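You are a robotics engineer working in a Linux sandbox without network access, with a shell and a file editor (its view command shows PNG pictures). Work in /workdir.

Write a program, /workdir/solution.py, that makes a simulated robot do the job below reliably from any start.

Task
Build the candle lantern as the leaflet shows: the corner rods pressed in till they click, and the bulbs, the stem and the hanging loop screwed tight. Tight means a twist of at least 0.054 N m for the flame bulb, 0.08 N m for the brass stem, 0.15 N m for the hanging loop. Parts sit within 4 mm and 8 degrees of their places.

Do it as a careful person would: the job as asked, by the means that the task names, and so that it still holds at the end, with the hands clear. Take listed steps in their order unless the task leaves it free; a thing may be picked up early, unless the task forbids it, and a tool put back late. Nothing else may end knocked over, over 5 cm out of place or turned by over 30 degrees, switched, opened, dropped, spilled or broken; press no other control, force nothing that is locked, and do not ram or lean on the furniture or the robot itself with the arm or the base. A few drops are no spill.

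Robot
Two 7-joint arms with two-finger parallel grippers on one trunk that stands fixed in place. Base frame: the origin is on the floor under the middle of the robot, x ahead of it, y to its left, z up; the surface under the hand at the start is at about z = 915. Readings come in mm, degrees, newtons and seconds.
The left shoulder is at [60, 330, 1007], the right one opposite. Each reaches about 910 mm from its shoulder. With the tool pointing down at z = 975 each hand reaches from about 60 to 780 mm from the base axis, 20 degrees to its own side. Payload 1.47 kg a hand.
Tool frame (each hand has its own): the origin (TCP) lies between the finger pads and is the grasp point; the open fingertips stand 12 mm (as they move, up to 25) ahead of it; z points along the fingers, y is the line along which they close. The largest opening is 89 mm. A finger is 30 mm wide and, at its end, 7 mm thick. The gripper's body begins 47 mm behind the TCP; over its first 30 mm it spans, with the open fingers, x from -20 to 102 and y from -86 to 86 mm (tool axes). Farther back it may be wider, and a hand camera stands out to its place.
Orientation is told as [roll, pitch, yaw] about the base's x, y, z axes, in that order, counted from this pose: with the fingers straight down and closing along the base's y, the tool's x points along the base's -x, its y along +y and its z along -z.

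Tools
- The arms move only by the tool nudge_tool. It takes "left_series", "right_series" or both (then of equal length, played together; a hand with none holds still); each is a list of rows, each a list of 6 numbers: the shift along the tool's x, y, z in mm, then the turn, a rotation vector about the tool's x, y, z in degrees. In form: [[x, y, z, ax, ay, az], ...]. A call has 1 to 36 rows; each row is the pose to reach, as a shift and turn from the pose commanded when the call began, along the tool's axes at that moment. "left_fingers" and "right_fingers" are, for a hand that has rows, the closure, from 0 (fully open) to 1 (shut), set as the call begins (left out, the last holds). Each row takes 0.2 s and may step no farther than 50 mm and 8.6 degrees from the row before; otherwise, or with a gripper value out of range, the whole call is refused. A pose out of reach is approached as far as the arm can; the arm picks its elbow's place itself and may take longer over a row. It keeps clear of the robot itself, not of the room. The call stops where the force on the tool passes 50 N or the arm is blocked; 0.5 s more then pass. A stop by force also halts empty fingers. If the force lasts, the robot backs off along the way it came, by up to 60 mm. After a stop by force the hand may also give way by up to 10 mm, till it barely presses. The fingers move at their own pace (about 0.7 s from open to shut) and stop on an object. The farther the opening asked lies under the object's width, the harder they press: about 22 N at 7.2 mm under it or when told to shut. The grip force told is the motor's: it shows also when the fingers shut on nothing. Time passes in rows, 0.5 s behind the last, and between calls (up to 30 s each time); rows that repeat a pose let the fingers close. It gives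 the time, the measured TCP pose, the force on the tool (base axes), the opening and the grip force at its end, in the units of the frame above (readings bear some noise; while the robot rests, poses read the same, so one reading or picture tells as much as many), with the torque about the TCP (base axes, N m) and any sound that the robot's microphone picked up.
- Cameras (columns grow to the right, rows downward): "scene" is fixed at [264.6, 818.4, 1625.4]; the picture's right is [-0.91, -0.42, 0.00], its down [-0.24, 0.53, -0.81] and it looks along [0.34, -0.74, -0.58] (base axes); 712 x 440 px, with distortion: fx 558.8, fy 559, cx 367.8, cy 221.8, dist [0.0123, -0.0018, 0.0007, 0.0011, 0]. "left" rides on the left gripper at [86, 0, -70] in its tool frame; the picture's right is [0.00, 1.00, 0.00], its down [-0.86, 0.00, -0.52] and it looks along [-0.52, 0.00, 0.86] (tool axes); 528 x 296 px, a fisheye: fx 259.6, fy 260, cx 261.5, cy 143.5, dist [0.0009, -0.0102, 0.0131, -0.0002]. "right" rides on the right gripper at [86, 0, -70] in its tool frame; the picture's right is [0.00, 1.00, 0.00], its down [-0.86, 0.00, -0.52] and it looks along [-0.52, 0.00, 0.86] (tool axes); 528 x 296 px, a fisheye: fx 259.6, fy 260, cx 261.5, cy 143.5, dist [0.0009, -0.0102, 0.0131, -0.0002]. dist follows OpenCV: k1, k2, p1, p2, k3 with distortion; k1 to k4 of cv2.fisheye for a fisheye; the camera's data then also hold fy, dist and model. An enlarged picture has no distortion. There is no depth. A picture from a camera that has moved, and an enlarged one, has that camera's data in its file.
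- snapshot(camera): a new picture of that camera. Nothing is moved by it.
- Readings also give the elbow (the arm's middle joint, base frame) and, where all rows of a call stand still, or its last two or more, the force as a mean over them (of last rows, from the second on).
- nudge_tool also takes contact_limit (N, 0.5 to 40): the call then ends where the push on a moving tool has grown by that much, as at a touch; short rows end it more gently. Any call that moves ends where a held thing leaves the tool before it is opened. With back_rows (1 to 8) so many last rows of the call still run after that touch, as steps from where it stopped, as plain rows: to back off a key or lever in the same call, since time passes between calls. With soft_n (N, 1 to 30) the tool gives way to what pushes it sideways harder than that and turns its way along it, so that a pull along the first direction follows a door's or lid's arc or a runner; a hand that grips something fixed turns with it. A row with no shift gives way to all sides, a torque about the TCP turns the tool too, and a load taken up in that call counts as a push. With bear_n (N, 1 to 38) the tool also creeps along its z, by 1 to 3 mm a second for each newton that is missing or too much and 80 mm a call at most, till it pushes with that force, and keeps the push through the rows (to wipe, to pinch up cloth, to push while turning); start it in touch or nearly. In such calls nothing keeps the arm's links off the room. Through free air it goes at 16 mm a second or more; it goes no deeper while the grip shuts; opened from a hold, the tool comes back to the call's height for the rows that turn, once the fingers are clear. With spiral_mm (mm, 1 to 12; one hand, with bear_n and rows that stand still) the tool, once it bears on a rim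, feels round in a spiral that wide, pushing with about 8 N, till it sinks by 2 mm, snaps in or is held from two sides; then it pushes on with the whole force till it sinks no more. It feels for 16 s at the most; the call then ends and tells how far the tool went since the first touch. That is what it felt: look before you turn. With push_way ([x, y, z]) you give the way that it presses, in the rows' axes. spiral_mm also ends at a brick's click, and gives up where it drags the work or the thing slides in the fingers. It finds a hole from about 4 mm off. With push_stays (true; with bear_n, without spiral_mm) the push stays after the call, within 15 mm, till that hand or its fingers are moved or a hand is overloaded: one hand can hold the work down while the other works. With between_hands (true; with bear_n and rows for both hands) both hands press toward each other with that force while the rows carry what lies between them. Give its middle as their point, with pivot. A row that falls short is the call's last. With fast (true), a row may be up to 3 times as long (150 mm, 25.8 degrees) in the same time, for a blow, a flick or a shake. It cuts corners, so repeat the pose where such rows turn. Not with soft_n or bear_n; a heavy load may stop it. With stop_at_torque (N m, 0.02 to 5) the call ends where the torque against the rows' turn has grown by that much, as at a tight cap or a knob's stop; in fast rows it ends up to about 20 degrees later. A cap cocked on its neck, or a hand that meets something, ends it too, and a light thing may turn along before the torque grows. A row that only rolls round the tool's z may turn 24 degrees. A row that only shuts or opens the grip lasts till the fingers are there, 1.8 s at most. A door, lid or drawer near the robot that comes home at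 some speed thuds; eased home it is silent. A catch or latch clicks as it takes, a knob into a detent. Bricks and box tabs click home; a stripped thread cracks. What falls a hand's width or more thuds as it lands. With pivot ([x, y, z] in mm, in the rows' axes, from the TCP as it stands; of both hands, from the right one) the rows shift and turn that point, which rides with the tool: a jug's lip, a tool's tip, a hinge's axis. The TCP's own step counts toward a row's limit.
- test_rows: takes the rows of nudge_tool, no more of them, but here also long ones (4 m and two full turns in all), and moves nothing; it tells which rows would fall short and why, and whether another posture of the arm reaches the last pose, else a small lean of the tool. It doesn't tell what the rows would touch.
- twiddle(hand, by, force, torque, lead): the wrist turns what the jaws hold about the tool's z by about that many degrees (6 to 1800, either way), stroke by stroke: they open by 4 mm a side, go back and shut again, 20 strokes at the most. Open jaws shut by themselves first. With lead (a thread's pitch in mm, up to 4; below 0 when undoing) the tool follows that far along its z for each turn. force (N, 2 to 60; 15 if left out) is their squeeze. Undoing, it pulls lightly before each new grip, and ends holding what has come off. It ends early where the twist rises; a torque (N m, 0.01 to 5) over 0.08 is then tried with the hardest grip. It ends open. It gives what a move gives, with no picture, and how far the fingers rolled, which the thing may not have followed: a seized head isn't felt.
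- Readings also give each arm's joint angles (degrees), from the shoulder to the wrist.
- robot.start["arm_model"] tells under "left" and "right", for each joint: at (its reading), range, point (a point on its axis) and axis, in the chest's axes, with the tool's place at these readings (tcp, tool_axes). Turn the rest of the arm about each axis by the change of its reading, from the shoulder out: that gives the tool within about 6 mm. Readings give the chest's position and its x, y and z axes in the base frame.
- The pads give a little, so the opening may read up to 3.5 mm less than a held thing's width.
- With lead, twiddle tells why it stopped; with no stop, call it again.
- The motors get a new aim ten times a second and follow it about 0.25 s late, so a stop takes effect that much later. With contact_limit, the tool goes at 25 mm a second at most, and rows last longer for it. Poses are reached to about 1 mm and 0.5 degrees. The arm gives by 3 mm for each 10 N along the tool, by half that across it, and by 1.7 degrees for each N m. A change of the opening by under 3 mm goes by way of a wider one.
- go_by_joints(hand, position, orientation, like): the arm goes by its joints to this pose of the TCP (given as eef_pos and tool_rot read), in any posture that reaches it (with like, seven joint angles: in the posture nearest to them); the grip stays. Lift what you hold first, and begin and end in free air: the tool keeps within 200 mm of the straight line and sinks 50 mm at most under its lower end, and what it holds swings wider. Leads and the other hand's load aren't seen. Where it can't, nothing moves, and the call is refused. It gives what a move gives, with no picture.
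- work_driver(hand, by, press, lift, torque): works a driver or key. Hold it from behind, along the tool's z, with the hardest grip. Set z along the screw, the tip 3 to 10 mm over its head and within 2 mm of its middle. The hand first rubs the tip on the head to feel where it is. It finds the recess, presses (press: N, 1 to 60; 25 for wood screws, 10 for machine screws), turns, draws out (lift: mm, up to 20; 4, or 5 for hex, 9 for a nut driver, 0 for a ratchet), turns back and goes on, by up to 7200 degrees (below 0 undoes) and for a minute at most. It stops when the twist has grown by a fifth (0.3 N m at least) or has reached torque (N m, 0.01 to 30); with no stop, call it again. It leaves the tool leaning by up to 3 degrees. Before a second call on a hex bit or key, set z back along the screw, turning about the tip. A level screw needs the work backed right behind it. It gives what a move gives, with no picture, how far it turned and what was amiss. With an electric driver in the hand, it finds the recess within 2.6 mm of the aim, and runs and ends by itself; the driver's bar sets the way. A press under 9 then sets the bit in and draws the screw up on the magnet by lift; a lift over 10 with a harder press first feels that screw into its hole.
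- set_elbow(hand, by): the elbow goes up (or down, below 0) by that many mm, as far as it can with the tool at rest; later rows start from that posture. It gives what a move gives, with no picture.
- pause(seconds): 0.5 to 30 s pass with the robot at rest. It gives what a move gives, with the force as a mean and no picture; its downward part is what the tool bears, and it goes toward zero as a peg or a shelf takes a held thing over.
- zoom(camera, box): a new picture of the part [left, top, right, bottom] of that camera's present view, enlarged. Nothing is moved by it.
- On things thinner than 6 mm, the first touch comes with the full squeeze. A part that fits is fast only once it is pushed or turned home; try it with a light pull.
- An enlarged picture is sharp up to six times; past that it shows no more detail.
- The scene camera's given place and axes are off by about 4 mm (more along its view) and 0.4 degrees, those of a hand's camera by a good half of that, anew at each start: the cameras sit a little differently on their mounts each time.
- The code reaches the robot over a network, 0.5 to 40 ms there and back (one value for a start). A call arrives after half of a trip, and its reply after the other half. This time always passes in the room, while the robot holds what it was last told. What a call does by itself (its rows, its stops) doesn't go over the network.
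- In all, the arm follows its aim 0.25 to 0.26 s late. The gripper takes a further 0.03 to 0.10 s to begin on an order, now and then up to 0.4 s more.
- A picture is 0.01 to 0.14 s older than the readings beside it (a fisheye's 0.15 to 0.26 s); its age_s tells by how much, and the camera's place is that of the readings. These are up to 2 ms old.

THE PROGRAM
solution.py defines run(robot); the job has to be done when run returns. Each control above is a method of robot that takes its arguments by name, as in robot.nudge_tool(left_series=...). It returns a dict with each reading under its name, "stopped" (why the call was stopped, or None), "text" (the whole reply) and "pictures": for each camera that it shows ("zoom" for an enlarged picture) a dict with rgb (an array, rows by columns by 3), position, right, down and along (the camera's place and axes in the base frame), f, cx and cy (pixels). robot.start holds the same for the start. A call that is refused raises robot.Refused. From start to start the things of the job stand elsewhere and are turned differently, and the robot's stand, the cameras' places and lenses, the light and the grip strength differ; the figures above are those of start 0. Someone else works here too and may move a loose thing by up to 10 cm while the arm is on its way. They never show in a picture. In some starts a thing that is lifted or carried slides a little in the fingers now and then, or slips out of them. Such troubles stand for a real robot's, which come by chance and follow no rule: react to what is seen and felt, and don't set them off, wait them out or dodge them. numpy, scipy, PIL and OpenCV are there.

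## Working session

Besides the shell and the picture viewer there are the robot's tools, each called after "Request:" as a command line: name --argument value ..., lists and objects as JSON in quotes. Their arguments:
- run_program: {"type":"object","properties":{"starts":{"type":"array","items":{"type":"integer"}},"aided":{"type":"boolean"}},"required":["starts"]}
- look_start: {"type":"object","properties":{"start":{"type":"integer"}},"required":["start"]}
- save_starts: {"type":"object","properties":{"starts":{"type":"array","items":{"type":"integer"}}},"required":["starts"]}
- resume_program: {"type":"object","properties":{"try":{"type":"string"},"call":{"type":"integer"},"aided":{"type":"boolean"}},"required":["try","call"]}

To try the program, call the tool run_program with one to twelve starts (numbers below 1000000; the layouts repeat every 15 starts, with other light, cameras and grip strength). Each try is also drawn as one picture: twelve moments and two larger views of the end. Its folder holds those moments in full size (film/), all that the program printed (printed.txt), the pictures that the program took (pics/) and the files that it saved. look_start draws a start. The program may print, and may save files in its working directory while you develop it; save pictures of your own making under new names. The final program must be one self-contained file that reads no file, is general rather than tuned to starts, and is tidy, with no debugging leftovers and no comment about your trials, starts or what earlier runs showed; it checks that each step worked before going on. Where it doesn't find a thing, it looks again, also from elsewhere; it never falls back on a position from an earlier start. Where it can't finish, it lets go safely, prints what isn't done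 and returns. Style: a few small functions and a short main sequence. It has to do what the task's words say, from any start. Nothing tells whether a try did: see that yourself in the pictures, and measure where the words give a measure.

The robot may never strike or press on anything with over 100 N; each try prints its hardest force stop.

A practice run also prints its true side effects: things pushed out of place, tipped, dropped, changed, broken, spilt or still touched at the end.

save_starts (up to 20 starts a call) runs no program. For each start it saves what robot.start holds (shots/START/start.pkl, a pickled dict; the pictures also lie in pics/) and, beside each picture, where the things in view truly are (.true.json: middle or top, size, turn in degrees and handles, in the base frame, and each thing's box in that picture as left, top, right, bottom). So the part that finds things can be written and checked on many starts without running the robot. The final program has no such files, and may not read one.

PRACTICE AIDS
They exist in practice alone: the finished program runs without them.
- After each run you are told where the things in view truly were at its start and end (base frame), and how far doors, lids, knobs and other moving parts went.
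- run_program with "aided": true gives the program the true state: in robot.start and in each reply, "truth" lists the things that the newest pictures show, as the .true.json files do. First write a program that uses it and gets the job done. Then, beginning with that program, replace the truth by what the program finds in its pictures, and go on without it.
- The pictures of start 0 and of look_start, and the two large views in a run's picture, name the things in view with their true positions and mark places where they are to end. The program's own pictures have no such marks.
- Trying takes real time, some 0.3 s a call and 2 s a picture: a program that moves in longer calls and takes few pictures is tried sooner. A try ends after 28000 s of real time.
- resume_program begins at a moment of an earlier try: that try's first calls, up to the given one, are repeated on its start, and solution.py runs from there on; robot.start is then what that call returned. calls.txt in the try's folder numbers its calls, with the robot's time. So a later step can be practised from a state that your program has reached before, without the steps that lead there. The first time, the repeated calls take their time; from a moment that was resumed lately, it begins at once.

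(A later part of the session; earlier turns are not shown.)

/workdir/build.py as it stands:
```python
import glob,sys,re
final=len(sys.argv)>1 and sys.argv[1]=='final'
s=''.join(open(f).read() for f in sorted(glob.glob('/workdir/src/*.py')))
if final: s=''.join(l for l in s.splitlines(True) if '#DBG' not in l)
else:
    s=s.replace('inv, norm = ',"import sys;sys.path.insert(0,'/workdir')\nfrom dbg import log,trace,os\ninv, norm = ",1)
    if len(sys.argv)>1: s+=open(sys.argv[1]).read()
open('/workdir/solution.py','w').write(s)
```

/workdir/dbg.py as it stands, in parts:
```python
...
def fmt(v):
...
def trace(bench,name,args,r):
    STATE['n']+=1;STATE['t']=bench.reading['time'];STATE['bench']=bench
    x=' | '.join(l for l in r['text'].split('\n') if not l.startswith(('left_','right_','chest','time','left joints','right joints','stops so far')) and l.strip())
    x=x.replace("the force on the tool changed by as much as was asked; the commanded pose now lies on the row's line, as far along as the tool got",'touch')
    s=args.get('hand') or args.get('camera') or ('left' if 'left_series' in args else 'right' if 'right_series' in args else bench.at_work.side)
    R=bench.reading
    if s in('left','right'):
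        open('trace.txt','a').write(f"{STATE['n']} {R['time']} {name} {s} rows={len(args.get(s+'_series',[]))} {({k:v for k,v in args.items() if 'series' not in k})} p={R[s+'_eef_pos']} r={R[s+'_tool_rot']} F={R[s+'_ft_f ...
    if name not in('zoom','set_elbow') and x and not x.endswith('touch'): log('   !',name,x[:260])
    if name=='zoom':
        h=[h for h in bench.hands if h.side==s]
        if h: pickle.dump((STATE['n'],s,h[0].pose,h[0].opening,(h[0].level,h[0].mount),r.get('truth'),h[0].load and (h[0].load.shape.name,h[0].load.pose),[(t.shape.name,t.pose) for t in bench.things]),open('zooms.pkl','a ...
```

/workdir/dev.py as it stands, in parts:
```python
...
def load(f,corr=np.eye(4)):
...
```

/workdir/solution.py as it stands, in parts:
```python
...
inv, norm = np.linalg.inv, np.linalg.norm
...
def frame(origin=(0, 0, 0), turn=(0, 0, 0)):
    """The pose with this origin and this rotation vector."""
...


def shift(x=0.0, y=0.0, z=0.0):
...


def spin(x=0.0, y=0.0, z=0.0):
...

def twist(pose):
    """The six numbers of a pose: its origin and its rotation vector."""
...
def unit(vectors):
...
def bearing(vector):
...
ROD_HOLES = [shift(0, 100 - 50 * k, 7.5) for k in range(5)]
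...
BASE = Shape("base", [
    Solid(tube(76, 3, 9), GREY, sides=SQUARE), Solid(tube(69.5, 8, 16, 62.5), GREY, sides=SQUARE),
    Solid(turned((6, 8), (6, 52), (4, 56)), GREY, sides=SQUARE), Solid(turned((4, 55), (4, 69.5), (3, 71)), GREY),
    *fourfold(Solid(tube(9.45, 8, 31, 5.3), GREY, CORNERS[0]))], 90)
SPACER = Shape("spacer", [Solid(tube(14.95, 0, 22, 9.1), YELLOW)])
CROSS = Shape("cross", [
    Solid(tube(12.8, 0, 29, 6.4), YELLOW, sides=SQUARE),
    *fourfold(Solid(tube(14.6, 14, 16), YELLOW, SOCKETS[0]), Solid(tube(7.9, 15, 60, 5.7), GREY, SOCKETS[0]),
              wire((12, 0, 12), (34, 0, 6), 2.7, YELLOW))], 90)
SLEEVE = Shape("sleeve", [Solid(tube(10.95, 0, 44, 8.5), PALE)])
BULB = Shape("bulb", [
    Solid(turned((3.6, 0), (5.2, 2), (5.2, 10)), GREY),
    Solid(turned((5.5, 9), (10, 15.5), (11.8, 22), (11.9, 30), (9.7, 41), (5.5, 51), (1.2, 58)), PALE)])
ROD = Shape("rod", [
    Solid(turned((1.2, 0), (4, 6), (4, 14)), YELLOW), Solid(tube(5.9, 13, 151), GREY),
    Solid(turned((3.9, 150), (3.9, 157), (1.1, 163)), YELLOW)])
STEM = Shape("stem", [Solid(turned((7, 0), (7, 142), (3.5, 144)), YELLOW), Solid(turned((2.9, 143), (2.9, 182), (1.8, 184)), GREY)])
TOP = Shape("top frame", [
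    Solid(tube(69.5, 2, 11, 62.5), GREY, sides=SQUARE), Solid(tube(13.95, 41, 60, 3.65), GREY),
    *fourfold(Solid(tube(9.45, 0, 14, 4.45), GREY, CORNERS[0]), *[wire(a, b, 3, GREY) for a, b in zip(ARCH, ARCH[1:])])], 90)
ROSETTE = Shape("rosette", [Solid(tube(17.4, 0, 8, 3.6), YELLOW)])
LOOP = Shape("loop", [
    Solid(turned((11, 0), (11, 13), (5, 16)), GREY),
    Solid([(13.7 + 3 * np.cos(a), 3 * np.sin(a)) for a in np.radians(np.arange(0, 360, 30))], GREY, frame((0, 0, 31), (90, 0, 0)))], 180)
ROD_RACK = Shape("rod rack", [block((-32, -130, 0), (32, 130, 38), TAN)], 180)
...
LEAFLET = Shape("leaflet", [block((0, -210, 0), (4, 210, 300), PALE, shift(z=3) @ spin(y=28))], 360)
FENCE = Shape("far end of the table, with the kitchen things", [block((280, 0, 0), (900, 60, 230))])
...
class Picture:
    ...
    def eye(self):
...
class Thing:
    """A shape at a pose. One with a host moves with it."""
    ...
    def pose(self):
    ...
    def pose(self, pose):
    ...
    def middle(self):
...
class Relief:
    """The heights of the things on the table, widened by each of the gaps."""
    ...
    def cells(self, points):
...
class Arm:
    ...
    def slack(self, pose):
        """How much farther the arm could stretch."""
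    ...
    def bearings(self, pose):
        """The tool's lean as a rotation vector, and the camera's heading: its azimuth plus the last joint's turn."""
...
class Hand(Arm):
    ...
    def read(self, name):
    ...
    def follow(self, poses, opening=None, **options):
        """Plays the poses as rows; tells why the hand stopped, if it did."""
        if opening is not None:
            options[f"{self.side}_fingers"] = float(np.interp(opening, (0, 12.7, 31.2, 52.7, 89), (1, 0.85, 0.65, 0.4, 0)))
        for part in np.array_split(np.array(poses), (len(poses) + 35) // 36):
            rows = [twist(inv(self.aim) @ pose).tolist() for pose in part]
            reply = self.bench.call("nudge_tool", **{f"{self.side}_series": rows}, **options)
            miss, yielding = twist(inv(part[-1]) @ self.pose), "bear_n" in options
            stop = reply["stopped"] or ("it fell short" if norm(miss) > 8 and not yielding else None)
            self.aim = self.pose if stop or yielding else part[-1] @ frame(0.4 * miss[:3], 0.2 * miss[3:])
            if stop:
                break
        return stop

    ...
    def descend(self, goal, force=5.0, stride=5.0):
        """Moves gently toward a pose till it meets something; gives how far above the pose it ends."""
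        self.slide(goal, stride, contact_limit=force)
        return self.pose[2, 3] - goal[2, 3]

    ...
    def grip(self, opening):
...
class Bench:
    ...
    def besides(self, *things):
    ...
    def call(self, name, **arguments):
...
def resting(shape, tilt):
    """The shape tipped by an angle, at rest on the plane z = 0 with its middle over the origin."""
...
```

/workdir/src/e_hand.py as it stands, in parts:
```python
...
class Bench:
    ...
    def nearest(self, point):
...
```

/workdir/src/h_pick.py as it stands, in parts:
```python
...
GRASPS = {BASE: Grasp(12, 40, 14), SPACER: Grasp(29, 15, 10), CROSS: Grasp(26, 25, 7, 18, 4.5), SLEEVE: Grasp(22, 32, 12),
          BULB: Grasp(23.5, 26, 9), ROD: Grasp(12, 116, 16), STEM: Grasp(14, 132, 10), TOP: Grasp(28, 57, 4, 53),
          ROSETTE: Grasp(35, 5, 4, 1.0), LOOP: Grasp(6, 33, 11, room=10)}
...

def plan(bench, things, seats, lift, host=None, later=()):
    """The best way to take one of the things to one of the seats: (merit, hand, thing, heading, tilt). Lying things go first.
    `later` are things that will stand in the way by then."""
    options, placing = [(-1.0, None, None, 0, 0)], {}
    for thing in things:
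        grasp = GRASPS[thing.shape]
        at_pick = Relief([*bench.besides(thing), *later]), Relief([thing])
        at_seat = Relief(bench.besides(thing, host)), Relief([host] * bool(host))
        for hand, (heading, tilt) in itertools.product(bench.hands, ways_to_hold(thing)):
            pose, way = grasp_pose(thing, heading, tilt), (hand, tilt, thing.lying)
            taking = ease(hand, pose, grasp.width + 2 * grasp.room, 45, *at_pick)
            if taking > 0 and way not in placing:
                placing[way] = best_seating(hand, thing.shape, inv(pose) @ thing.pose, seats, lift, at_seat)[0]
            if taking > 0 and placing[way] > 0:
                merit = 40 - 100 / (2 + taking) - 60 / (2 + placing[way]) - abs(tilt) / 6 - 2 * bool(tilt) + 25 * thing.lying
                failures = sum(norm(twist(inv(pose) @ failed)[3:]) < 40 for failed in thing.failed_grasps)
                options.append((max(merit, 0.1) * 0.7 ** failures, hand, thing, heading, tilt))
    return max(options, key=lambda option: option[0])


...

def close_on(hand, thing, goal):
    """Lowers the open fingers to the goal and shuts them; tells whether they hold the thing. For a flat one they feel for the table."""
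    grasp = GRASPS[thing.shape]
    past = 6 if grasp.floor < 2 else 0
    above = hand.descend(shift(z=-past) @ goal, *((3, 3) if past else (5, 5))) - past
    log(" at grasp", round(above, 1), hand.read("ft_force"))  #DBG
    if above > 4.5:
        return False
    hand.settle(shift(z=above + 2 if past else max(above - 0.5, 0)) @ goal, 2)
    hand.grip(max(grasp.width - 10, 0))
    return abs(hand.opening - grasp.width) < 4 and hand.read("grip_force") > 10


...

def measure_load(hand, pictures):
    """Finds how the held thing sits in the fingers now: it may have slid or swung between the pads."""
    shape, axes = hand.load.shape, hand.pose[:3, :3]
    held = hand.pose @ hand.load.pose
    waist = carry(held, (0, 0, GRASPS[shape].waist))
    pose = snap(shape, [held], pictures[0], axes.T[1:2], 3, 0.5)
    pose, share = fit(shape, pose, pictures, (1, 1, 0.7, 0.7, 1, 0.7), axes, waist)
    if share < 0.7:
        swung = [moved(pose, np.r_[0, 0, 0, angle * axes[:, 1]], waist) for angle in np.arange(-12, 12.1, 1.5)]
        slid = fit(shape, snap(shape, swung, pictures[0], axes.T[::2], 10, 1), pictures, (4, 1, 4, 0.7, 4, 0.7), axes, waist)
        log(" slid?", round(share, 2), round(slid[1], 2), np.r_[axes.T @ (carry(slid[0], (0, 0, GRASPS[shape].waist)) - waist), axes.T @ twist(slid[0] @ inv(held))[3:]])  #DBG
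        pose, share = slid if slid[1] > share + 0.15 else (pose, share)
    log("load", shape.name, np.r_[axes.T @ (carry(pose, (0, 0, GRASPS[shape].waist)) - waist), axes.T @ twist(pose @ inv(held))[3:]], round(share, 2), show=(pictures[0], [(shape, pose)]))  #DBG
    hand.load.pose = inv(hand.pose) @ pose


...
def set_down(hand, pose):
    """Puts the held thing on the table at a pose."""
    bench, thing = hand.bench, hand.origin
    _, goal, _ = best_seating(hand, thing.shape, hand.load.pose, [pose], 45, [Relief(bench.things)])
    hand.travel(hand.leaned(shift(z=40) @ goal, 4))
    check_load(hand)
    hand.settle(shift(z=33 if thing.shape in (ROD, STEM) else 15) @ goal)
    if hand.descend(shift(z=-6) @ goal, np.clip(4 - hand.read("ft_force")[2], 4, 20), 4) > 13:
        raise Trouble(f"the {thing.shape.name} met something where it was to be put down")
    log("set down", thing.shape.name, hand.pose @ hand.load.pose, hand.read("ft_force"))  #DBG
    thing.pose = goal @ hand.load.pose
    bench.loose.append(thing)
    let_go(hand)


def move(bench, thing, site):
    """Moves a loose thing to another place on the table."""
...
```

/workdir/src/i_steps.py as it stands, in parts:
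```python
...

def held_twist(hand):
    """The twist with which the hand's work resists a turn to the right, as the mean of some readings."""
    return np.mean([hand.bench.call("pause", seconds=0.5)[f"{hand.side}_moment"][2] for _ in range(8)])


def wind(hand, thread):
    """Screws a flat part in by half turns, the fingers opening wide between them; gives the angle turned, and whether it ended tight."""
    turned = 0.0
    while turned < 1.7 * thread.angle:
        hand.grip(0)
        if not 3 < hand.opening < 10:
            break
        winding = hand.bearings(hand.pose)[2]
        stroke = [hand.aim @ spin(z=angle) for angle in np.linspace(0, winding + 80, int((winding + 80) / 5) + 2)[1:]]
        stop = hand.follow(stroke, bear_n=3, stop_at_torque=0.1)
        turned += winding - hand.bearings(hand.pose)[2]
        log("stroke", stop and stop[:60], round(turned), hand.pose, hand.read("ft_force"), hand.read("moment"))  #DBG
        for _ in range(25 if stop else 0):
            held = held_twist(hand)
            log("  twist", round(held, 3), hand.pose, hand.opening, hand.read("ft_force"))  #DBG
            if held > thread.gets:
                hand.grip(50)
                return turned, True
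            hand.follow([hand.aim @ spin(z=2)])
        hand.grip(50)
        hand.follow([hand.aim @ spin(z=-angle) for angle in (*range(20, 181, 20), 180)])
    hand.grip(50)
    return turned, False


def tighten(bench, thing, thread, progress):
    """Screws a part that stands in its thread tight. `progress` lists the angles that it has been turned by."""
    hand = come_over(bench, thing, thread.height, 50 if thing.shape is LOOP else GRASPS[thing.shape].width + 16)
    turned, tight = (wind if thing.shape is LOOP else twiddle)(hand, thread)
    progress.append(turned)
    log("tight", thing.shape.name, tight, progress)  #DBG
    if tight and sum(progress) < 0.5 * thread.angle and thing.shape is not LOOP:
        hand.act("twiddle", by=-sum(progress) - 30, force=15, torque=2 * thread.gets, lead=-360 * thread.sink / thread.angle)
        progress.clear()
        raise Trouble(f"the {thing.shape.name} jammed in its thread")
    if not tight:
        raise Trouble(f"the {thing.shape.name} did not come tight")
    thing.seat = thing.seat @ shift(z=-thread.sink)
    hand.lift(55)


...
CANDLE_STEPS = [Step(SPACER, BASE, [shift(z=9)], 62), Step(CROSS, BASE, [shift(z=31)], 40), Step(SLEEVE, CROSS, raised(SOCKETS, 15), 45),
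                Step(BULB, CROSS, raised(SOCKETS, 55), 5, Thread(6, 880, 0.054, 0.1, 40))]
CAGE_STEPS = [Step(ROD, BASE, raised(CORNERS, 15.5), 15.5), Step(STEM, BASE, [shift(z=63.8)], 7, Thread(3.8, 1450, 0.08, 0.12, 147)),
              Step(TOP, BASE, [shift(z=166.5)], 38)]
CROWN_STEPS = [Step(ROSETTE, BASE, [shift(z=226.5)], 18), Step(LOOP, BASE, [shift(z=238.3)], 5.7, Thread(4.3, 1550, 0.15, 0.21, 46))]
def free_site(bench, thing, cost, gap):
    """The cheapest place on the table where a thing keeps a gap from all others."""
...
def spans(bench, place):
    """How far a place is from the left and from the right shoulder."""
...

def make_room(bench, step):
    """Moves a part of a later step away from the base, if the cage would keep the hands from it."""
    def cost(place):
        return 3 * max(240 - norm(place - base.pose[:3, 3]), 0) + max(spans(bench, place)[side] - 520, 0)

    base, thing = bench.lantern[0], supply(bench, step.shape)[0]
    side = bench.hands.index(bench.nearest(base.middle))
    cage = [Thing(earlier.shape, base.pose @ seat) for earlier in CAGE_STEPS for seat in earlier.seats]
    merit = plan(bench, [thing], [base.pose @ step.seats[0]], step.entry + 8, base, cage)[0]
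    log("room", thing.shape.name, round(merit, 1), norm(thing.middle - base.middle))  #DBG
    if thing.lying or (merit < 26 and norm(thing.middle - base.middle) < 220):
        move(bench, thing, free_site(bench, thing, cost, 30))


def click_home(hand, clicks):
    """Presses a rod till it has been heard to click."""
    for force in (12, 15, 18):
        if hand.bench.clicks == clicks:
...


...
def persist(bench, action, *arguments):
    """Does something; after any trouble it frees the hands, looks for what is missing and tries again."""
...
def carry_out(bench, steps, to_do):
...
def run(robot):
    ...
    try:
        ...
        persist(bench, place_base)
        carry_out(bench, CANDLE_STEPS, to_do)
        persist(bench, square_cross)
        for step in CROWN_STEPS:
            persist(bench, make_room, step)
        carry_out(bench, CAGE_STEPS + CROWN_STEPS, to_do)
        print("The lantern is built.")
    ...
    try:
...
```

```bash
cd /workdir && python3 - <<'E'
def sub(f,a,b):
    s=open(f).read();assert s.count(a)==1,(f,a,s.count(a));open(f,'w').write(s.replace(a,b))
s=open('src/i_steps.py').read()
a=s.index('def held_twist');b=s.index('def tighten')
s=s[:a]+'''def cinch(hand, torque):
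    """Turns on in small steps till the twist, as the mean of some readings, is reached; tells whether it was."""
    for _ in range(20):
        held = np.mean([hand.bench.call("pause", seconds=0.5)[f"{hand.side}_moment"][2] for _ in range(8)])
        log("  twist", round(held, 3), hand.pose, hand.opening, hand.read("ft_force"))  #DBG
        if held > torque:
            return True
        hand.follow([hand.aim @ spin(z=2)])
    return False


def wind(hand, thread):
    """Screws a flat part in by half turns, the fingers opening wide between them; gives the angle turned, and whether it ended tight."""
    turned, tight = 0.0, False
    for _ in range(18):
        hand.grip(0)
        if hand.opening < 3:
            break
        winding = hand.bearings(hand.pose)[2]
        stroke = [hand.aim @ spin(z=angle) for angle in np.linspace(0, winding + 80, int((winding + 80) / 5) + 2)[1:]]
        stop = hand.follow(stroke, bear_n=3, stop_at_torque=0.1)
        log("stroke", stop and stop[:60], round(turned), hand.pose, hand.read("ft_force"), hand.read("moment"))  #DBG
        tight = bool(stop) and cinch(hand, thread.gets)
        turned += winding - hand.bearings(hand.pose)[2]
        if tight:
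            break
        if hand.bearings(hand.pose)[2] < -60:
            hand.grip(50)
            hand.follow([hand.aim @ spin(z=-angle) for angle in (*range(20, 181, 20), 180)])
    hand.grip(50)
    return turned, tight


'''+s[b:]
open('src/i_steps.py','w').write(s)
sub('src/i_steps.py','''    progress.append(turned)
''','''    progress.append(turned)
    thing.seat = thing.seat @ spin(z=-turned)
''')
sub('src/h_pick.py','above + 2 if past','above + 2.5 if past')
E
python3 build.py; cat truth.py; cat > mock.py <<'E'
import sys,pickle,time,json,glob,os
import numpy as np
import solution as S
from solution import *
import dbg
OUT=[]
def log(*a,**k):
    if a[0] in('plan','TROUBLE','room','set down','tight') and a[0] in SHOW: OUT.append(' '.join(dbg.fmt(x) for x in a))
SHOW=('plan','TROUBLE','room','set down')
S.log=log;S.trace=lambda *a:None
class Robot:
    class Refused(Exception):pass
    def __init__(s,n):
        s.start=pickle.load(open(f'shots/{n}/start.pkl','rb'));s.r=dict(s.start);s.b=None;s.n=0
    def nudge_tool(s,**k):
        side='left' if 'left_series' in k else 'right';h=s.b.hands[side=='right'];rows=k[side+'_series'];assert 0<len(rows)<=36
        prev=np.eye(4)
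        for r in rows:
            p=frame(r[:3],r[3:]);d=twist(inv(prev)@p);prev=p
            assert norm(d[:3])<=50 and (norm(d[3:])<=8.6 or (norm(d[3:5])<.1 and norm(d[3:])<24)),(d,)
        p=h.pose@p;stop=None
        if 'contact_limit' in k: p=shift(z=2)@p
        if h.slack(p)<-3: OUT.append(f'REACH {h.slack(p):.0f}')
        s.r[side+'_eef_pos']=p[:3,3];s.r[side+'_tool_rot']=Rotation.from_matrix(p[:3,:3]*(-1,1,-1)).as_euler('xyz',degrees=True);s.r[side+'_joint angles']=[0]*7
        if side+'_fingers' in k:
            o=np.interp(k[side+'_fingers'],(0,.4,.65,.85,1),(89,52.7,31.2,12.7,0));f=sys._getframe(4).f_code.co_name if len(rows)==2 else ''
            g=sys._getframe(4).f_locals
            if f=='close_on': s.r[side+'_opening']=g['grasp'].width;s.r[side+'_grip_force']=22
            else: s.r[side+'_opening']=max(o,6);s.r[side+'_grip_force']=0
        if 'stop_at_torque' in k:
            s.n+=1;stop='torque' if s.n>8 else None
        s.r['stopped']=stop;s.r['text']='heard: snap';return s.r
    def zoom(s,**k): return dict(s.r,pictures={'zoom':dict(s.start['pictures']['left'],rgb=np.zeros((4,4,3)))})
    def twiddle(s,**k): return dict(s.r,text=f"fingers rolled: {k['by']-200}\nstopped: the twist at the wrist rose to the torque asked for")
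    def pause(s,**k): return dict(s.r,left_moment=[0,0,.3],right_moment=[0,0,.3])
S.fit=lambda shape,pose,*a,**k:(pose,.9);S.pin_down=S.fit;S.snap=lambda shape,poses,*a,**k:poses[0]
def stock(bench):
    bench.robot.b=bench;T={}
    for n in range(N%15,35,15):
        for f in glob.glob(f'shots/{n}/pics/*.true.json'):
            d=json.load(open(f));d=d if isinstance(d,list) else d.get('things',d)
            for t in d:
                if all(u['name']!=t['name'] or norm(np.subtract(u['centre'],t['centre']))>8 for u in T.values()): T[len(T)]=t
    key=dict(base=BASE,spacer=SPACER,cross=CROSS,sleeve=SLEEVE,bulb=BULB,frame=TOP,rosette=ROSETTE,rod=ROD);rods=[]
    for t in T.values():
        sh=key[t['name'].split()[-1]];p=frame((*t['centre'][:2],915),(0,0,t['yaw']))
        if sh is ROD: rods.append(np.array(t['centre'][:2]));continue
        if t.get('tilt',0)>30: p=shift(z=t['centre'][2]-926)@p@resting(sh,96)
        bench.loose.append(Thing(sh,p))
    rods.sort(key=lambda r:-r[1]);d=unit(rods[0]-rods[-1]);rack=frame((*(rods[0]-100*d),915),(0,0,bearing(d)-90))
    bench.loose+=[Thing(s,rack@h) for s,h in zip([ROD]*4+[STEM],ROD_HOLES)]
    bench.fixtures=[Thing(ROD_RACK,rack),Thing(FENCE,shift(0,max(bench.stock(CROSS)[0].middle[1],bench.stock(TOP)[0].middle[1])+170,915)),Thing(LEAFLET,shift(812,bench.stock(BASE)[0].middle[1]+90,915))]
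    lp={0:(326,-216),3:(529,109),9:(393,82),4:(740,187)}.get(N%15)
    loop=Thing(LOOP,frame((*(lp or (760,100)),915),(0,0,37*N)));bench.loose.append(loop)
    if not lp and Relief(bench.besides(loop)).layers[-1][Relief([]).cells(loop.middle[None])][0]>915: loop.pose=free_site(bench,loop,lambda p:0,30)
S.take_stock=stock
for N in map(int,sys.argv[1:]):
    OUT.clear();t=time.time();run(Robot(N));print('==',N,round(time.time()-t),'s')
    print('; '.join(o.replace('plan ','').split(' <')[0] if o.startswith('plan') else o for o in OUT))
E
cd /workdir && (python3 mock.py 0 1 2 3 4 5 6 7 > /tmp/m1.txt 2>&1 & python3 mock.py 8 9 10 11 12 13 14 > /tmp/m2.txt 2>&1; wait); cat /tmp/m1.txt /tmp/m2.txt
```

```text
import json,glob
SH={'lantern base':'base','brass spacer':'spacer','candle arm cross':'cross','candle sleeve':'sleeve','flame bulb':'bulb','corner rod':'rod','arched top frame':'top','brass rosette':'ros'}
def truth(s):
    out=[]
    for f in glob.glob(f'/workdir/shots/{s}/pics/*.true.json'):
        for t in json.load(open(f))['things']:
            k=(SH.get(t['name'],t['name']),*t['centre'],t['yaw'],t['tilt'])
            if k not in out: out.append(k)
    return sorted(out)
if __name__=='__main__':
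    for s in range(15):
        T=truth(s)+[t for k in (15,30) for t in (truth(s+k) if s+k<35 else []) if t not in truth(s)]
        T=sorted(set(T));o={}
        for n,x,y,z,yaw,tilt in T:o.setdefault(n,[]).append(f"({x:.0f},{y:.0f}"+(f",{yaw:.0f}°" if n in('base',) else '')+(f",T{tilt},z{z:.0f},{yaw:.0f}°" if tilt>3 else '')+")")
        print(s,' '.join(n+''.join(v) for n,v in o.items()))
The lantern is built.
== 0 28 s
base 30.8 left 180 0; set down base <540.0,130.0,-3.8 y126.0 l0.0> [-0.3 0.6 -0.5]; spacer 31.1 left 240 0; cross 28.8 left 270 0; sleeve 30 left 270 0; sleeve 30 left 60 0; sleeve 26.3 right 150 6; sleeve 24.6 right 210 20; bulb 36.9 right 360 75; bulb 31.3 left 300 0; bulb 27.9 right 240 6; bulb 25.5 left 270 -12; room rosette 32.7 172.8; room loop 30.5 407; rod 30.8 right 60 0; rod 30.7 right 60 0; rod 25.3 right 315 20; rod 24.2 right 330 28; stem 26.6 right 0 20; top frame 31.8 left 90 0; rosette 30.2 left 165 0; loop 29.8 left 0 0
The lantern is built.
== 1 31 s
base 30.9 left 270 0; set down base <390.0,135.0,-3.8 y91.0 l0.0> [-0.7 -0.3 0.3]; spacer 31.6 left 225 0; cross 28.7 left 90 0; sleeve 30 left 255 0; sleeve 30 right 150 0; sleeve 30 right 315 0; sleeve 29.8 left 15 0; bulb 31.4 left 150 0; bulb 31.2 right 30 0; bulb 31.2 right 0 0; bulb 31.2 right 165 0; room rosette 26 142.2; rosette 32.7 left 315 0; set down rosette <350.0,-105.0,-3.9 y-13.0 l0.0> [-0.7 -0.3 0.3]; room loop 22.4 371.9; rod 27.1 right 60 6; rod 27.2 right 315 6; rod 26.6 right 45 12; rod 26.3 right 0 12; stem 28.6 right 15 6; top frame 32.1 left 0 0; rosette 30.4 left 315 0; loop 21.8 right 0 36
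The lantern is built.
== 2 28 s
spacer 28.1 left 345 12; cross 28.8 left 270 0; sleeve 30 right 150 0; sleeve 26.6 left 240 6; sleeve 25.7 right 45 12; sleeve 24 right 180 20; bulb 31.4 left 30 0; bulb 31.4 right 285 0; bulb 31.2 left 270 0; bulb 30.4 left 0 0; room rosette 32.7 174.2; room loop 21.9 134.1; loop 30.6 left 180 0; set down loop <385.0,-70.0,-3.8 y74.0 l0.0> [0 0 0.5]; rod 30.9 right 60 0; rod 30.8 right 60 0; rod 25.5 right 45 20; rod 25.4 right 45 20; stem 27.1 right 15 -12; top frame 32 left 90 0; rosette 30.4 left 60 0; loop 30.8 left 0 0
The lantern is built.
== 3 32 s
base 30.1 right 0 0; set down base <430.0,75.0,-3.8 y31.0 l0.0> [-0.4 0.3 -1.1]; spacer 30 left 285 0; cross 28.6 left 90 0; sleeve 30 right 0 0; sleeve 30 left 30 0; sleeve 30 right 30 0; sleeve 29.8 right 120 0; bulb 47.2 right 180 -40; bulb 31.4 left 15 0; bulb 31 right 180 0; bulb 29.8 right 60 0; room rosette 32.7 183.8; room loop -1 105.5; loop 22.8 left 180 -36; set down loop <570.0,270.0,-3.8 y111.0 l0.0> [0 0.2 -0.1]; rod 30.8 right 60 0; rod 30.8 right 60 0; rod 30.8 right 315 0; rod 30.6 right 300 0; stem 31.9 right 315 0; top frame 32.1 left 90 0; rosette 30.4 left 150 0; loop 30 left 180 0
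The lantern is built.
== 4 30 s
spacer 32.6 left 75 0; cross 28.9 left 90 0; sleeve 30 left 150 0; sleeve 30 right 75 0; sleeve 30 left 135 0; sleeve 25.4 right 180 12; bulb 31.4 right 285 0; bulb 31.2 left 255 0; bulb 30.4 left 210 0; bulb 26.2 left 150 12; room rosette 32.7 219.1; room loop 27.2 230.3; rod 30.8 right 60 0; rod 30.4 right 60 0; rod 26.9 right 45 12; rod 25.3 left 300 20; stem 27.8 right 0 12; top frame 31.9 left 180 0; rosette 30.4 left 195 0; loop 26.6 left 180 6
Trying again: no hand can take the loop to its place.
Trying again: no loop was found.
Trying again: no loop was found.
Trying again: no loop was found.
Trying again: no loop was found.
Gave up: no loop was found. Not done: loop.
== 5 41 s
spacer 32.7 left 210 0; cross 28.9 left 0 0; sleeve 30 left 180 0; sleeve 30 left 30 0; sleeve 26.6 left 345 6; sleeve 25.7 left 240 12; bulb 31.3 left 30 0; bulb 31.3 left 90 0; bulb 30.4 left 30 0; bulb 27 right 315 12; room rosette 32.6 184.6; room loop -1 231.2; rod 30.8 right 60 0; rod 27.7 right 45 6; rod 27.7 right 45 6; rod 27.4 left 315 6; stem 26.8 right 0 12; top frame 31.9 left 270 0; rosette 30.2 left 150 0; loop -1 None 0 0 None; TROUBLE no hand can take the loop to its place; TROUBLE no loop was found; TROUBLE no loop was found; TROUBLE no loop was found; TROUBLE no loop was found; TROUBLE no loop was found
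Trying again: no hand can take the loop to its place.
Trying again: no loop was found.
Trying again: no loop was found.
Trying again: no loop was found.
Trying again: no loop was found.
Gave up: no loop was found. Not done: loop.
== 6 39 s
base 30.9 left 90 0; set down base <485.0,35.0,-3.8 y-89.0 l0.0> [-0.5 0.2 0.9]; spacer 29.3 right 285 6; cross 28.8 left 180 0; sleeve 30 right 285 0; sleeve 30 right 345 0; sleeve 28.9 right 285 0; sleeve 24 right 60 28; bulb 38.2 left 180 -75; bulb 31.3 left 105 0; bulb 31.3 right 240 0; bulb 29.3 right 285 0; room rosette 27.1 153.2; room loop -1 282.9; rod 30.7 right 60 0; rod 30.6 right 60 0; rod 30.5 right 60 0; rod 27.7 right 0 6; stem 31.4 right 75 0; top frame 31.9 left 180 0; rosette 24.5 left 255 -20; loop -1 None 0 0 None; TROUBLE no hand can take the loop to its place; TROUBLE no loop was found; TROUBLE no loop was found; TROUBLE no loop was found; TROUBLE no loop was found; TROUBLE no loop was found
Trying again: no hand can take the loop to its place.
Trying again: no loop was found.
Trying again: no loop was found.
Trying again: no loop was found.
Trying again: no loop was found.
Gave up: no loop was found. Not done: loop.
== 7 41 s
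base 30.7 left 90 0; set down base <505.0,45.0,-3.8 y-143.0 l0.0> [0.4 0.2 -0.3]; spacer 32.3 right 150 0; cross 28.7 left 180 0; sleeve 30 right 30 0; sleeve 30 right 15 0; sleeve 29.9 right 195 0; sleeve 29.7 right 315 0; bulb 31.3 right 105 0; bulb 31.2 left 270 0; bulb 30.4 left 150 0; bulb 29.8 right 285 0; room rosette 23.5 113.2; rosette 24.4 right 210 -12; set down rosette <365.0,240.0,-3.9 y116.0 l0.0> [0.4 1 -0.2]; room loop -1 261.2; rod 30.8 right 60 0; rod 30.8 right 60 0; rod 27.8 right 45 6; rod 27.7 right 0 6; stem 31.6 right 45 0; top frame 31.8 left 180 0; rosette 30 left 225 0; loop -1 None 0 0 None; TROUBLE no hand can take the loop to its place; TROUBLE no loop was found; TROUBLE no loop was found; TROUBLE no loop was found; TROUBLE no loop was found; TROUBLE no loop was found
The lantern is built.
== 8 31 s
base 31 left 270 0; set down base <400.0,40.0,-3.8 y85.0 l0.0> [0.9 0.8 0.5]; spacer 28.5 right 0 0; cross 28.8 left 90 0; sleeve 30 left 90 0; sleeve 29.9 right 255 0; sleeve 29.9 left 0 0; sleeve 22.9 left 120 28; bulb 31.2 left 315 0; bulb 30.3 right 225 0; bulb 29.3 right 300 0; bulb 26.9 right 315 6; room rosette 32.7 199.2; room loop 23.8 365.2; rod 30.9 right 60 0; rod 30.5 right 75 0; rod 30.1 right 60 0; rod 27.5 left 315 6; stem 31.9 right 45 0; top frame 32 left 90 0; rosette 30.4 left 30 0; loop 23.1 left 0 28
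The lantern is built.
== 9 30 s
base 30.9 left 90 0; set down base <475.0,-20.0,-3.8 y-120.0 l0.0> [0.2 -0.1 -0.2]; spacer 32.2 left 345 0; cross 28.7 left 90 0; sleeve 30 right 195 0; sleeve 30 right 315 0; sleeve 29.9 right 180 0; sleeve 29.8 right 180 0; bulb 31.4 right 15 0; bulb 31.2 right 270 0; bulb 30.3 right 105 0; bulb 25.4 left 225 20; room rosette 25.8 137.4; rosette 32.6 left 45 0; set down rosette <350.0,-225.0,-3.9 y-105.0 l0.0> [0.2 -0.1 -0.2]; room loop 25.1 131.5; loop 30.5 right 180 0; set down loop <405.0,-250.0,-3.8 y153.0 l0.0> [-0.5 -0.4 -0.2]; rod 30.6 right 60 0; rod 30.3 right 60 0; rod 27.6 right 45 6; rod 27.3 right 15 6; stem 31.6 right 330 0; top frame 28.9 left 180 6; rosette 30.2 right 120 0; loop 30 right 180 0
The lantern is built.
== 10 31 s
base 30.7 left 90 0; set down base <410.0,-135.0,-3.8 y-109.0 l0.0> [-0.4 -0.1 0.3]; spacer 32.6 left 210 0; cross 28.2 left 0 0; sleeve 30 right 75 0; sleeve 30 right 30 0; sleeve 29.9 right 225 0; sleeve 21.4 left 90 36; bulb 31.3 right 15 0; bulb 31.3 right 90 0; bulb 29.8 right 75 0; bulb 24 right 330 28; room rosette 27 410.4; room loop 25.3 375.2; rod 30.8 right 60 0; rod 30.9 right 0 0; rod 30.8 right 60 0; rod 30.8 right 300 0; stem 31.9 right 315 0; top frame 27.8 left 180 12; rosette 24.7 left 150 20; loop 24.6 left 0 20
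The lantern is built.
== 11 33 s
spacer 32.5 left 105 0; cross 28.9 left 0 0; sleeve 30 left 240 0; sleeve 30 left 240 0; sleeve 30 right 30 0; sleeve 26.8 right 210 6; bulb 31.4 left 300 0; bulb 31.2 left 255 0; bulb 30.4 right 210 0; bulb 30.4 left 240 0; room rosette 28.4 291; room loop 30.6 183.8; rod 30.9 right 60 0; rod 30.5 right 60 0; rod 27.4 right 60 6; rod 25.6 right 60 20; stem 28.8 right 60 6; top frame 32 left 180 0; rosette 26.2 left 90 12; loop 30 left 0 0
The lantern is built.
== 12 30 s
spacer 32.6 left 105 0; cross 28.7 left 270 0; sleeve 30 left 240 0; sleeve 30 right 225 0; sleeve 29.9 right 255 0; sleeve 25.5 left 330 12; bulb 31.2 left 225 0; bulb 30.4 left 165 0; bulb 30.4 right 165 0; bulb 27.1 right 345 6; room rosette 29.4 141.2; room loop -1 121.9; loop 26.4 left 180 0; set down loop <580.0,325.0,-3.8 y-96.0 l0.0> [0.4 -0.1 1]; rod 30.8 right 60 0; rod 30.6 right 60 0; rod 27.8 right 45 6; rod 26.3 left 315 12; stem 28.8 right 15 6; top frame 31.9 left 180 0; rosette 26.8 left 270 -6; loop 29.7 left 180 0
The lantern is built.
== 13 28 s
base 30.9 left 90 0; set down base <485.0,35.0,-3.8 y-91.0 l0.0> [0 -0.9 0.1]; spacer 32.7 left 105 0; cross 28.7 left 90 0; sleeve 30 right 195 0; sleeve 30 right 225 0; sleeve 29.8 right 60 0; sleeve 25.3 right 45 12; bulb 31.3 left 225 0; bulb 31.3 right 315 0; bulb 31.2 right 255 0; bulb 23.4 right 210 28; room rosette 29.3 186.8; room loop 24.7 282.9; rod 30.8 right 60 0; rod 30.8 right 60 0; rod 30.6 right 60 0; rod 27.8 right 15 6; stem 31.9 right 0 0; top frame 31.8 left 270 0; rosette 27 left 315 6; loop 24 left 180 20
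The lantern is built.
== 14 29 s
base 30.9 left 90 0; set down base <485.0,35.0,-3.8 y-92.0 l0.0> [0.2 -0.1 -0.5]; spacer 29.5 left 285 6; cross 28.9 left 270 0; sleeve 29.9 left 225 0; sleeve 29.8 left 180 0; sleeve 29.8 right 225 0; sleeve 26.8 left 30 6; bulb 31.2 right 105 0; bulb 29.8 right 75 0; bulb 29.3 right 225 0; bulb 24.3 right 60 6; room rosette 32.7 243.1; room loop 25.4 282.9; rod 30.8 right 60 0; rod 30.6 right 75 0; rod 30.5 right 60 0; rod 27.7 right 15 6; stem 31.7 right 60 0; top frame 31.8 left 180 0; rosette 30.2 left 90 0; loop 24.7 left 180 20
```

```bash
cd /workdir && python3 - <<'E'
def sub(f,a,b):
    s=open(f).read();assert s.count(a)==1,(f,a,s.count(a));open(f,'w').write(s.replace(a,b))
s=open('src/i_steps.py').read()
a=s.index('def make_room');b=s.index('def click_home')
s=s[:a]+'''def make_room(bench):
    """Moves the parts that go on last to a handier place, if the cage would keep the hands from them."""
    def cost(place):
        return 3 * max(240 - norm(place - base.pose[:3, 3]), 0) + max(spans(bench, place)[side] - 520, 0)

    base = bench.lantern[0]
    side = bench.hands.index(bench.nearest(base.middle))
    by_then = bench.fixtures + bench.lantern + [Thing(step.shape, base.pose @ seat) for step in CAGE_STEPS for seat in step.seats]
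    for step in CROWN_STEPS:
        for thing in bench.stock(step.shape):
            merit = 0 if thing.lying else plan(bench, [thing], [base.pose @ step.seats[0]], step.entry + 8, base, by_then)[0]
            log("room", thing.shape.name, round(merit, 1), norm(thing.middle - base.middle))  #DBG
            if merit < 26.5:
                site = free_site(bench, thing, cost, 30)
                if plan(bench, [thing], [site], 45)[0] > max(merit + 2, 15):
                    move(bench, thing, site)


'''+s[b:]
open('src/i_steps.py','w').write(s)
sub('src/i_steps.py','''        carry_out(bench, CANDLE_STEPS, to_do)
        persist(bench, square_cross)
        for step in CROWN_STEPS:
            persist(bench, make_room, step)
''','''        persist(bench, make_room)
        carry_out(bench, CANDLE_STEPS, to_do)
        persist(bench, square_cross)
        for step in CROWN_STEPS:
            persist(bench, supply, step.shape)
        persist(bench, make_room)
''')
sub('src/h_pick.py','''host=None, later=()):
    """The best way to take one of the things to one of the seats: (merit, hand, thing, heading, tilt). Lying things go first.
    `later` are things that will stand in the way by then."""
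''','''host=None, obstacles=None):
    """The best way to take one of the things to one of the seats: (merit, hand, thing, heading, tilt). Lying things go first."""
''')
sub('src/h_pick.py','''        grasp = GRASPS[thing.shape]
        at_pick = Relief([*bench.besides(thing), *later]), Relief([thing])
        at_seat = Relief(bench.besides(thing, host)), Relief([host] * bool(host))
''','''        grasp, others = GRASPS[thing.shape], obstacles or bench.besides(thing)
        at_pick = Relief(others), Relief([thing])
        at_seat = Relief([other for other in others if other is not host]), Relief([host] if host else [])
''')
E
python3 build.py;(python3 mock.py 0 1 2 3 4 5 6 7 > /tmp/m1.txt 2>&1 & python3 mock.py 8 9 10 11 12 13 14 > /tmp/m2.txt 2>&1; wait); cat /tmp/m1.txt /tmp/m2.txt | tr ';' '\n' | grep -e == -e rosette -e loop -e TROU -e REACH -e Err | cut -c1-40 | tr '\n' ';' | sed 's/==/\n==/g'
```

```text
== 0 29 s; room rosette 30.2 172.8; room loop 29.8 407; room rosette 30.2 172.8; room loop 29.8 407; rosette 30.2 left 165 0; loop 29.8 left 0 0;
== 1 32 s; room rosette 24.6 142.2; rosette 32.7 left 315 0; set down rosette <560.0,305.0,-3.9 y47.; room loop 21.1 371.9; loop 23.4 left 0 28; set down loop <575.0,365.0,-3.8 y37.0 l; room rosette 30.4 242.7; room loop 30.2 295.5; rosette 30.3 left 0 0; loop 30.2 left 0 0;
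== 2 29 s;room rosette 30.4 174.2; room loop 20.6 134.1; loop 30.6 left 180 0; set down loop <385.0,-70.0,-3.8 y74.0 l; room rosette 30.4 174.2; room loop 30.8 241.9; rosette 30.4 left 60 0; loop 30.8 left 0 0;
== 3 33 s; room rosette 30.4 183.8; room loop -1 105.5; loop 30.3 left 180 0; set down loop <570.0,270.0,-3.8 y111.0 ; room rosette 30.4 183.8; room loop 30 240.4; rosette 30.4 left 150 0; loop 30 left 180 0;
== 4 31 s;room rosette 30.4 219.1; room loop 25.9 230.3; room rosette 30.4 219.1; room loop 25.9 230.3; rosette 30.4 left 195 0; loop 26.6 left 180 6;
== 5 30 s;room rosette 30.2 184.6; room loop -1 231.2; loop 25.1 left 180 20; set down loop <385.0,-75.0,-3.8 y-175.0; room rosette 30.2 184.6; room loop 29.8 242.6; rosette 30.2 left 150 0; loop 29.8 left 180 0;
== 6 32 s; room rosette 24.5 153.2; rosette 32.7 left 150 0; set down rosette <555.0,265.0,-3.9 y-15; room loop -1 282.9; loop 22.2 left 180 36; set down loop <535.0,390.0,-3.8 y-138.0; room rosette 30.2 242.7; room loop 29.9 358.7; rosette 30.2 left 150 0; loop 29.9 left 180 0;Trying again: no hand can take the loop ;Trying again: no loop was found.;Trying again: no loop was found.;Trying again: no loop was found.;Trying again: no loop was found.;Gave up: no loop was found. Not done: lo;
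== 7 45 s; room rosette 20.9 113.2; rosette 31.6 left 45 0; set down rosette <365.0,240.0,-3.9 y-34; room loop -1 261.2; room rosette 30 242.3; room loop -1 261.2; rosette 30 left 15 0; loop -1 None 0 0 None; TROUBLE no hand can take the loop to it; TROUBLE no loop was found; TROUBLE no loop was found; TROUBLE no loop was found; TROUBLE no loop was found; TROUBLE no loop was found;
== 8 31 s; room rosette 30.4 199.2; room loop 22.7 365.2; room rosette 30.4 199.2; room loop 22.7 365.2; rosette 30.4 left 30 0; loop 23.1 left 0 28;
== 9 31 s; room rosette 23.2 137.4; rosette 32.3 left 30 0; set down rosette <410.0,-250.0,-3.9 y-7; room loop 23.6 131.5; loop 30.7 right 0 0; set down loop <510.0,-250.0,-3.8 y-27.0; room rosette 30.2 241.3; room loop 30 233; rosette 30.2 right 90 0; loop 30 right 0 0;
== 10 34 s; room rosette 24.7 410.4; room loop 23.8 375.2; loop 30.9 left 0 0; set down loop <350.0,100.0,-3.8 y10.0 l; room rosette 24.7 410.4; rosette 26.9 left 150 20; set down rosette <420.0,105.0,-3.9 y173; room loop 30.2 242.9; rosette 30.4 right 240 0; loop 30.2 right 0 0;
== 11 33 s;room rosette 26.2 291; rosette 28.5 left 120 12; set down rosette <385.0,-95.0,-3.9 y-14; room loop 30 183.8; room rosette 30.4 242.7; room loop 30 183.8; rosette 30.4 left 90 0; loop 30 left 0 0;
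== 12 30 s;room rosette 26.8 141.2; room loop -1 121.9; loop 29.9 left 180 0; set down loop <580.0,325.0,-3.8 y-96.0 ; room rosette 26.8 141.2; room loop 29.7 240.6; rosette 26.8 left 270 -6; loop 29.7 left 180 0;
== 13 30 s; room rosette 27 186.8; room loop 23.3 282.9; room rosette 27 186.8; room loop 23.3 282.9; rosette 27 left 315 6; loop 24 left 180 20;
== 14 29 s; room rosette 30.2 243.1; room loop 24 282.9; room rosette 30.2 243.1; room loop 24 282.9; rosette 30.2 left 90 0; loop 24.7 left 180 20;
```

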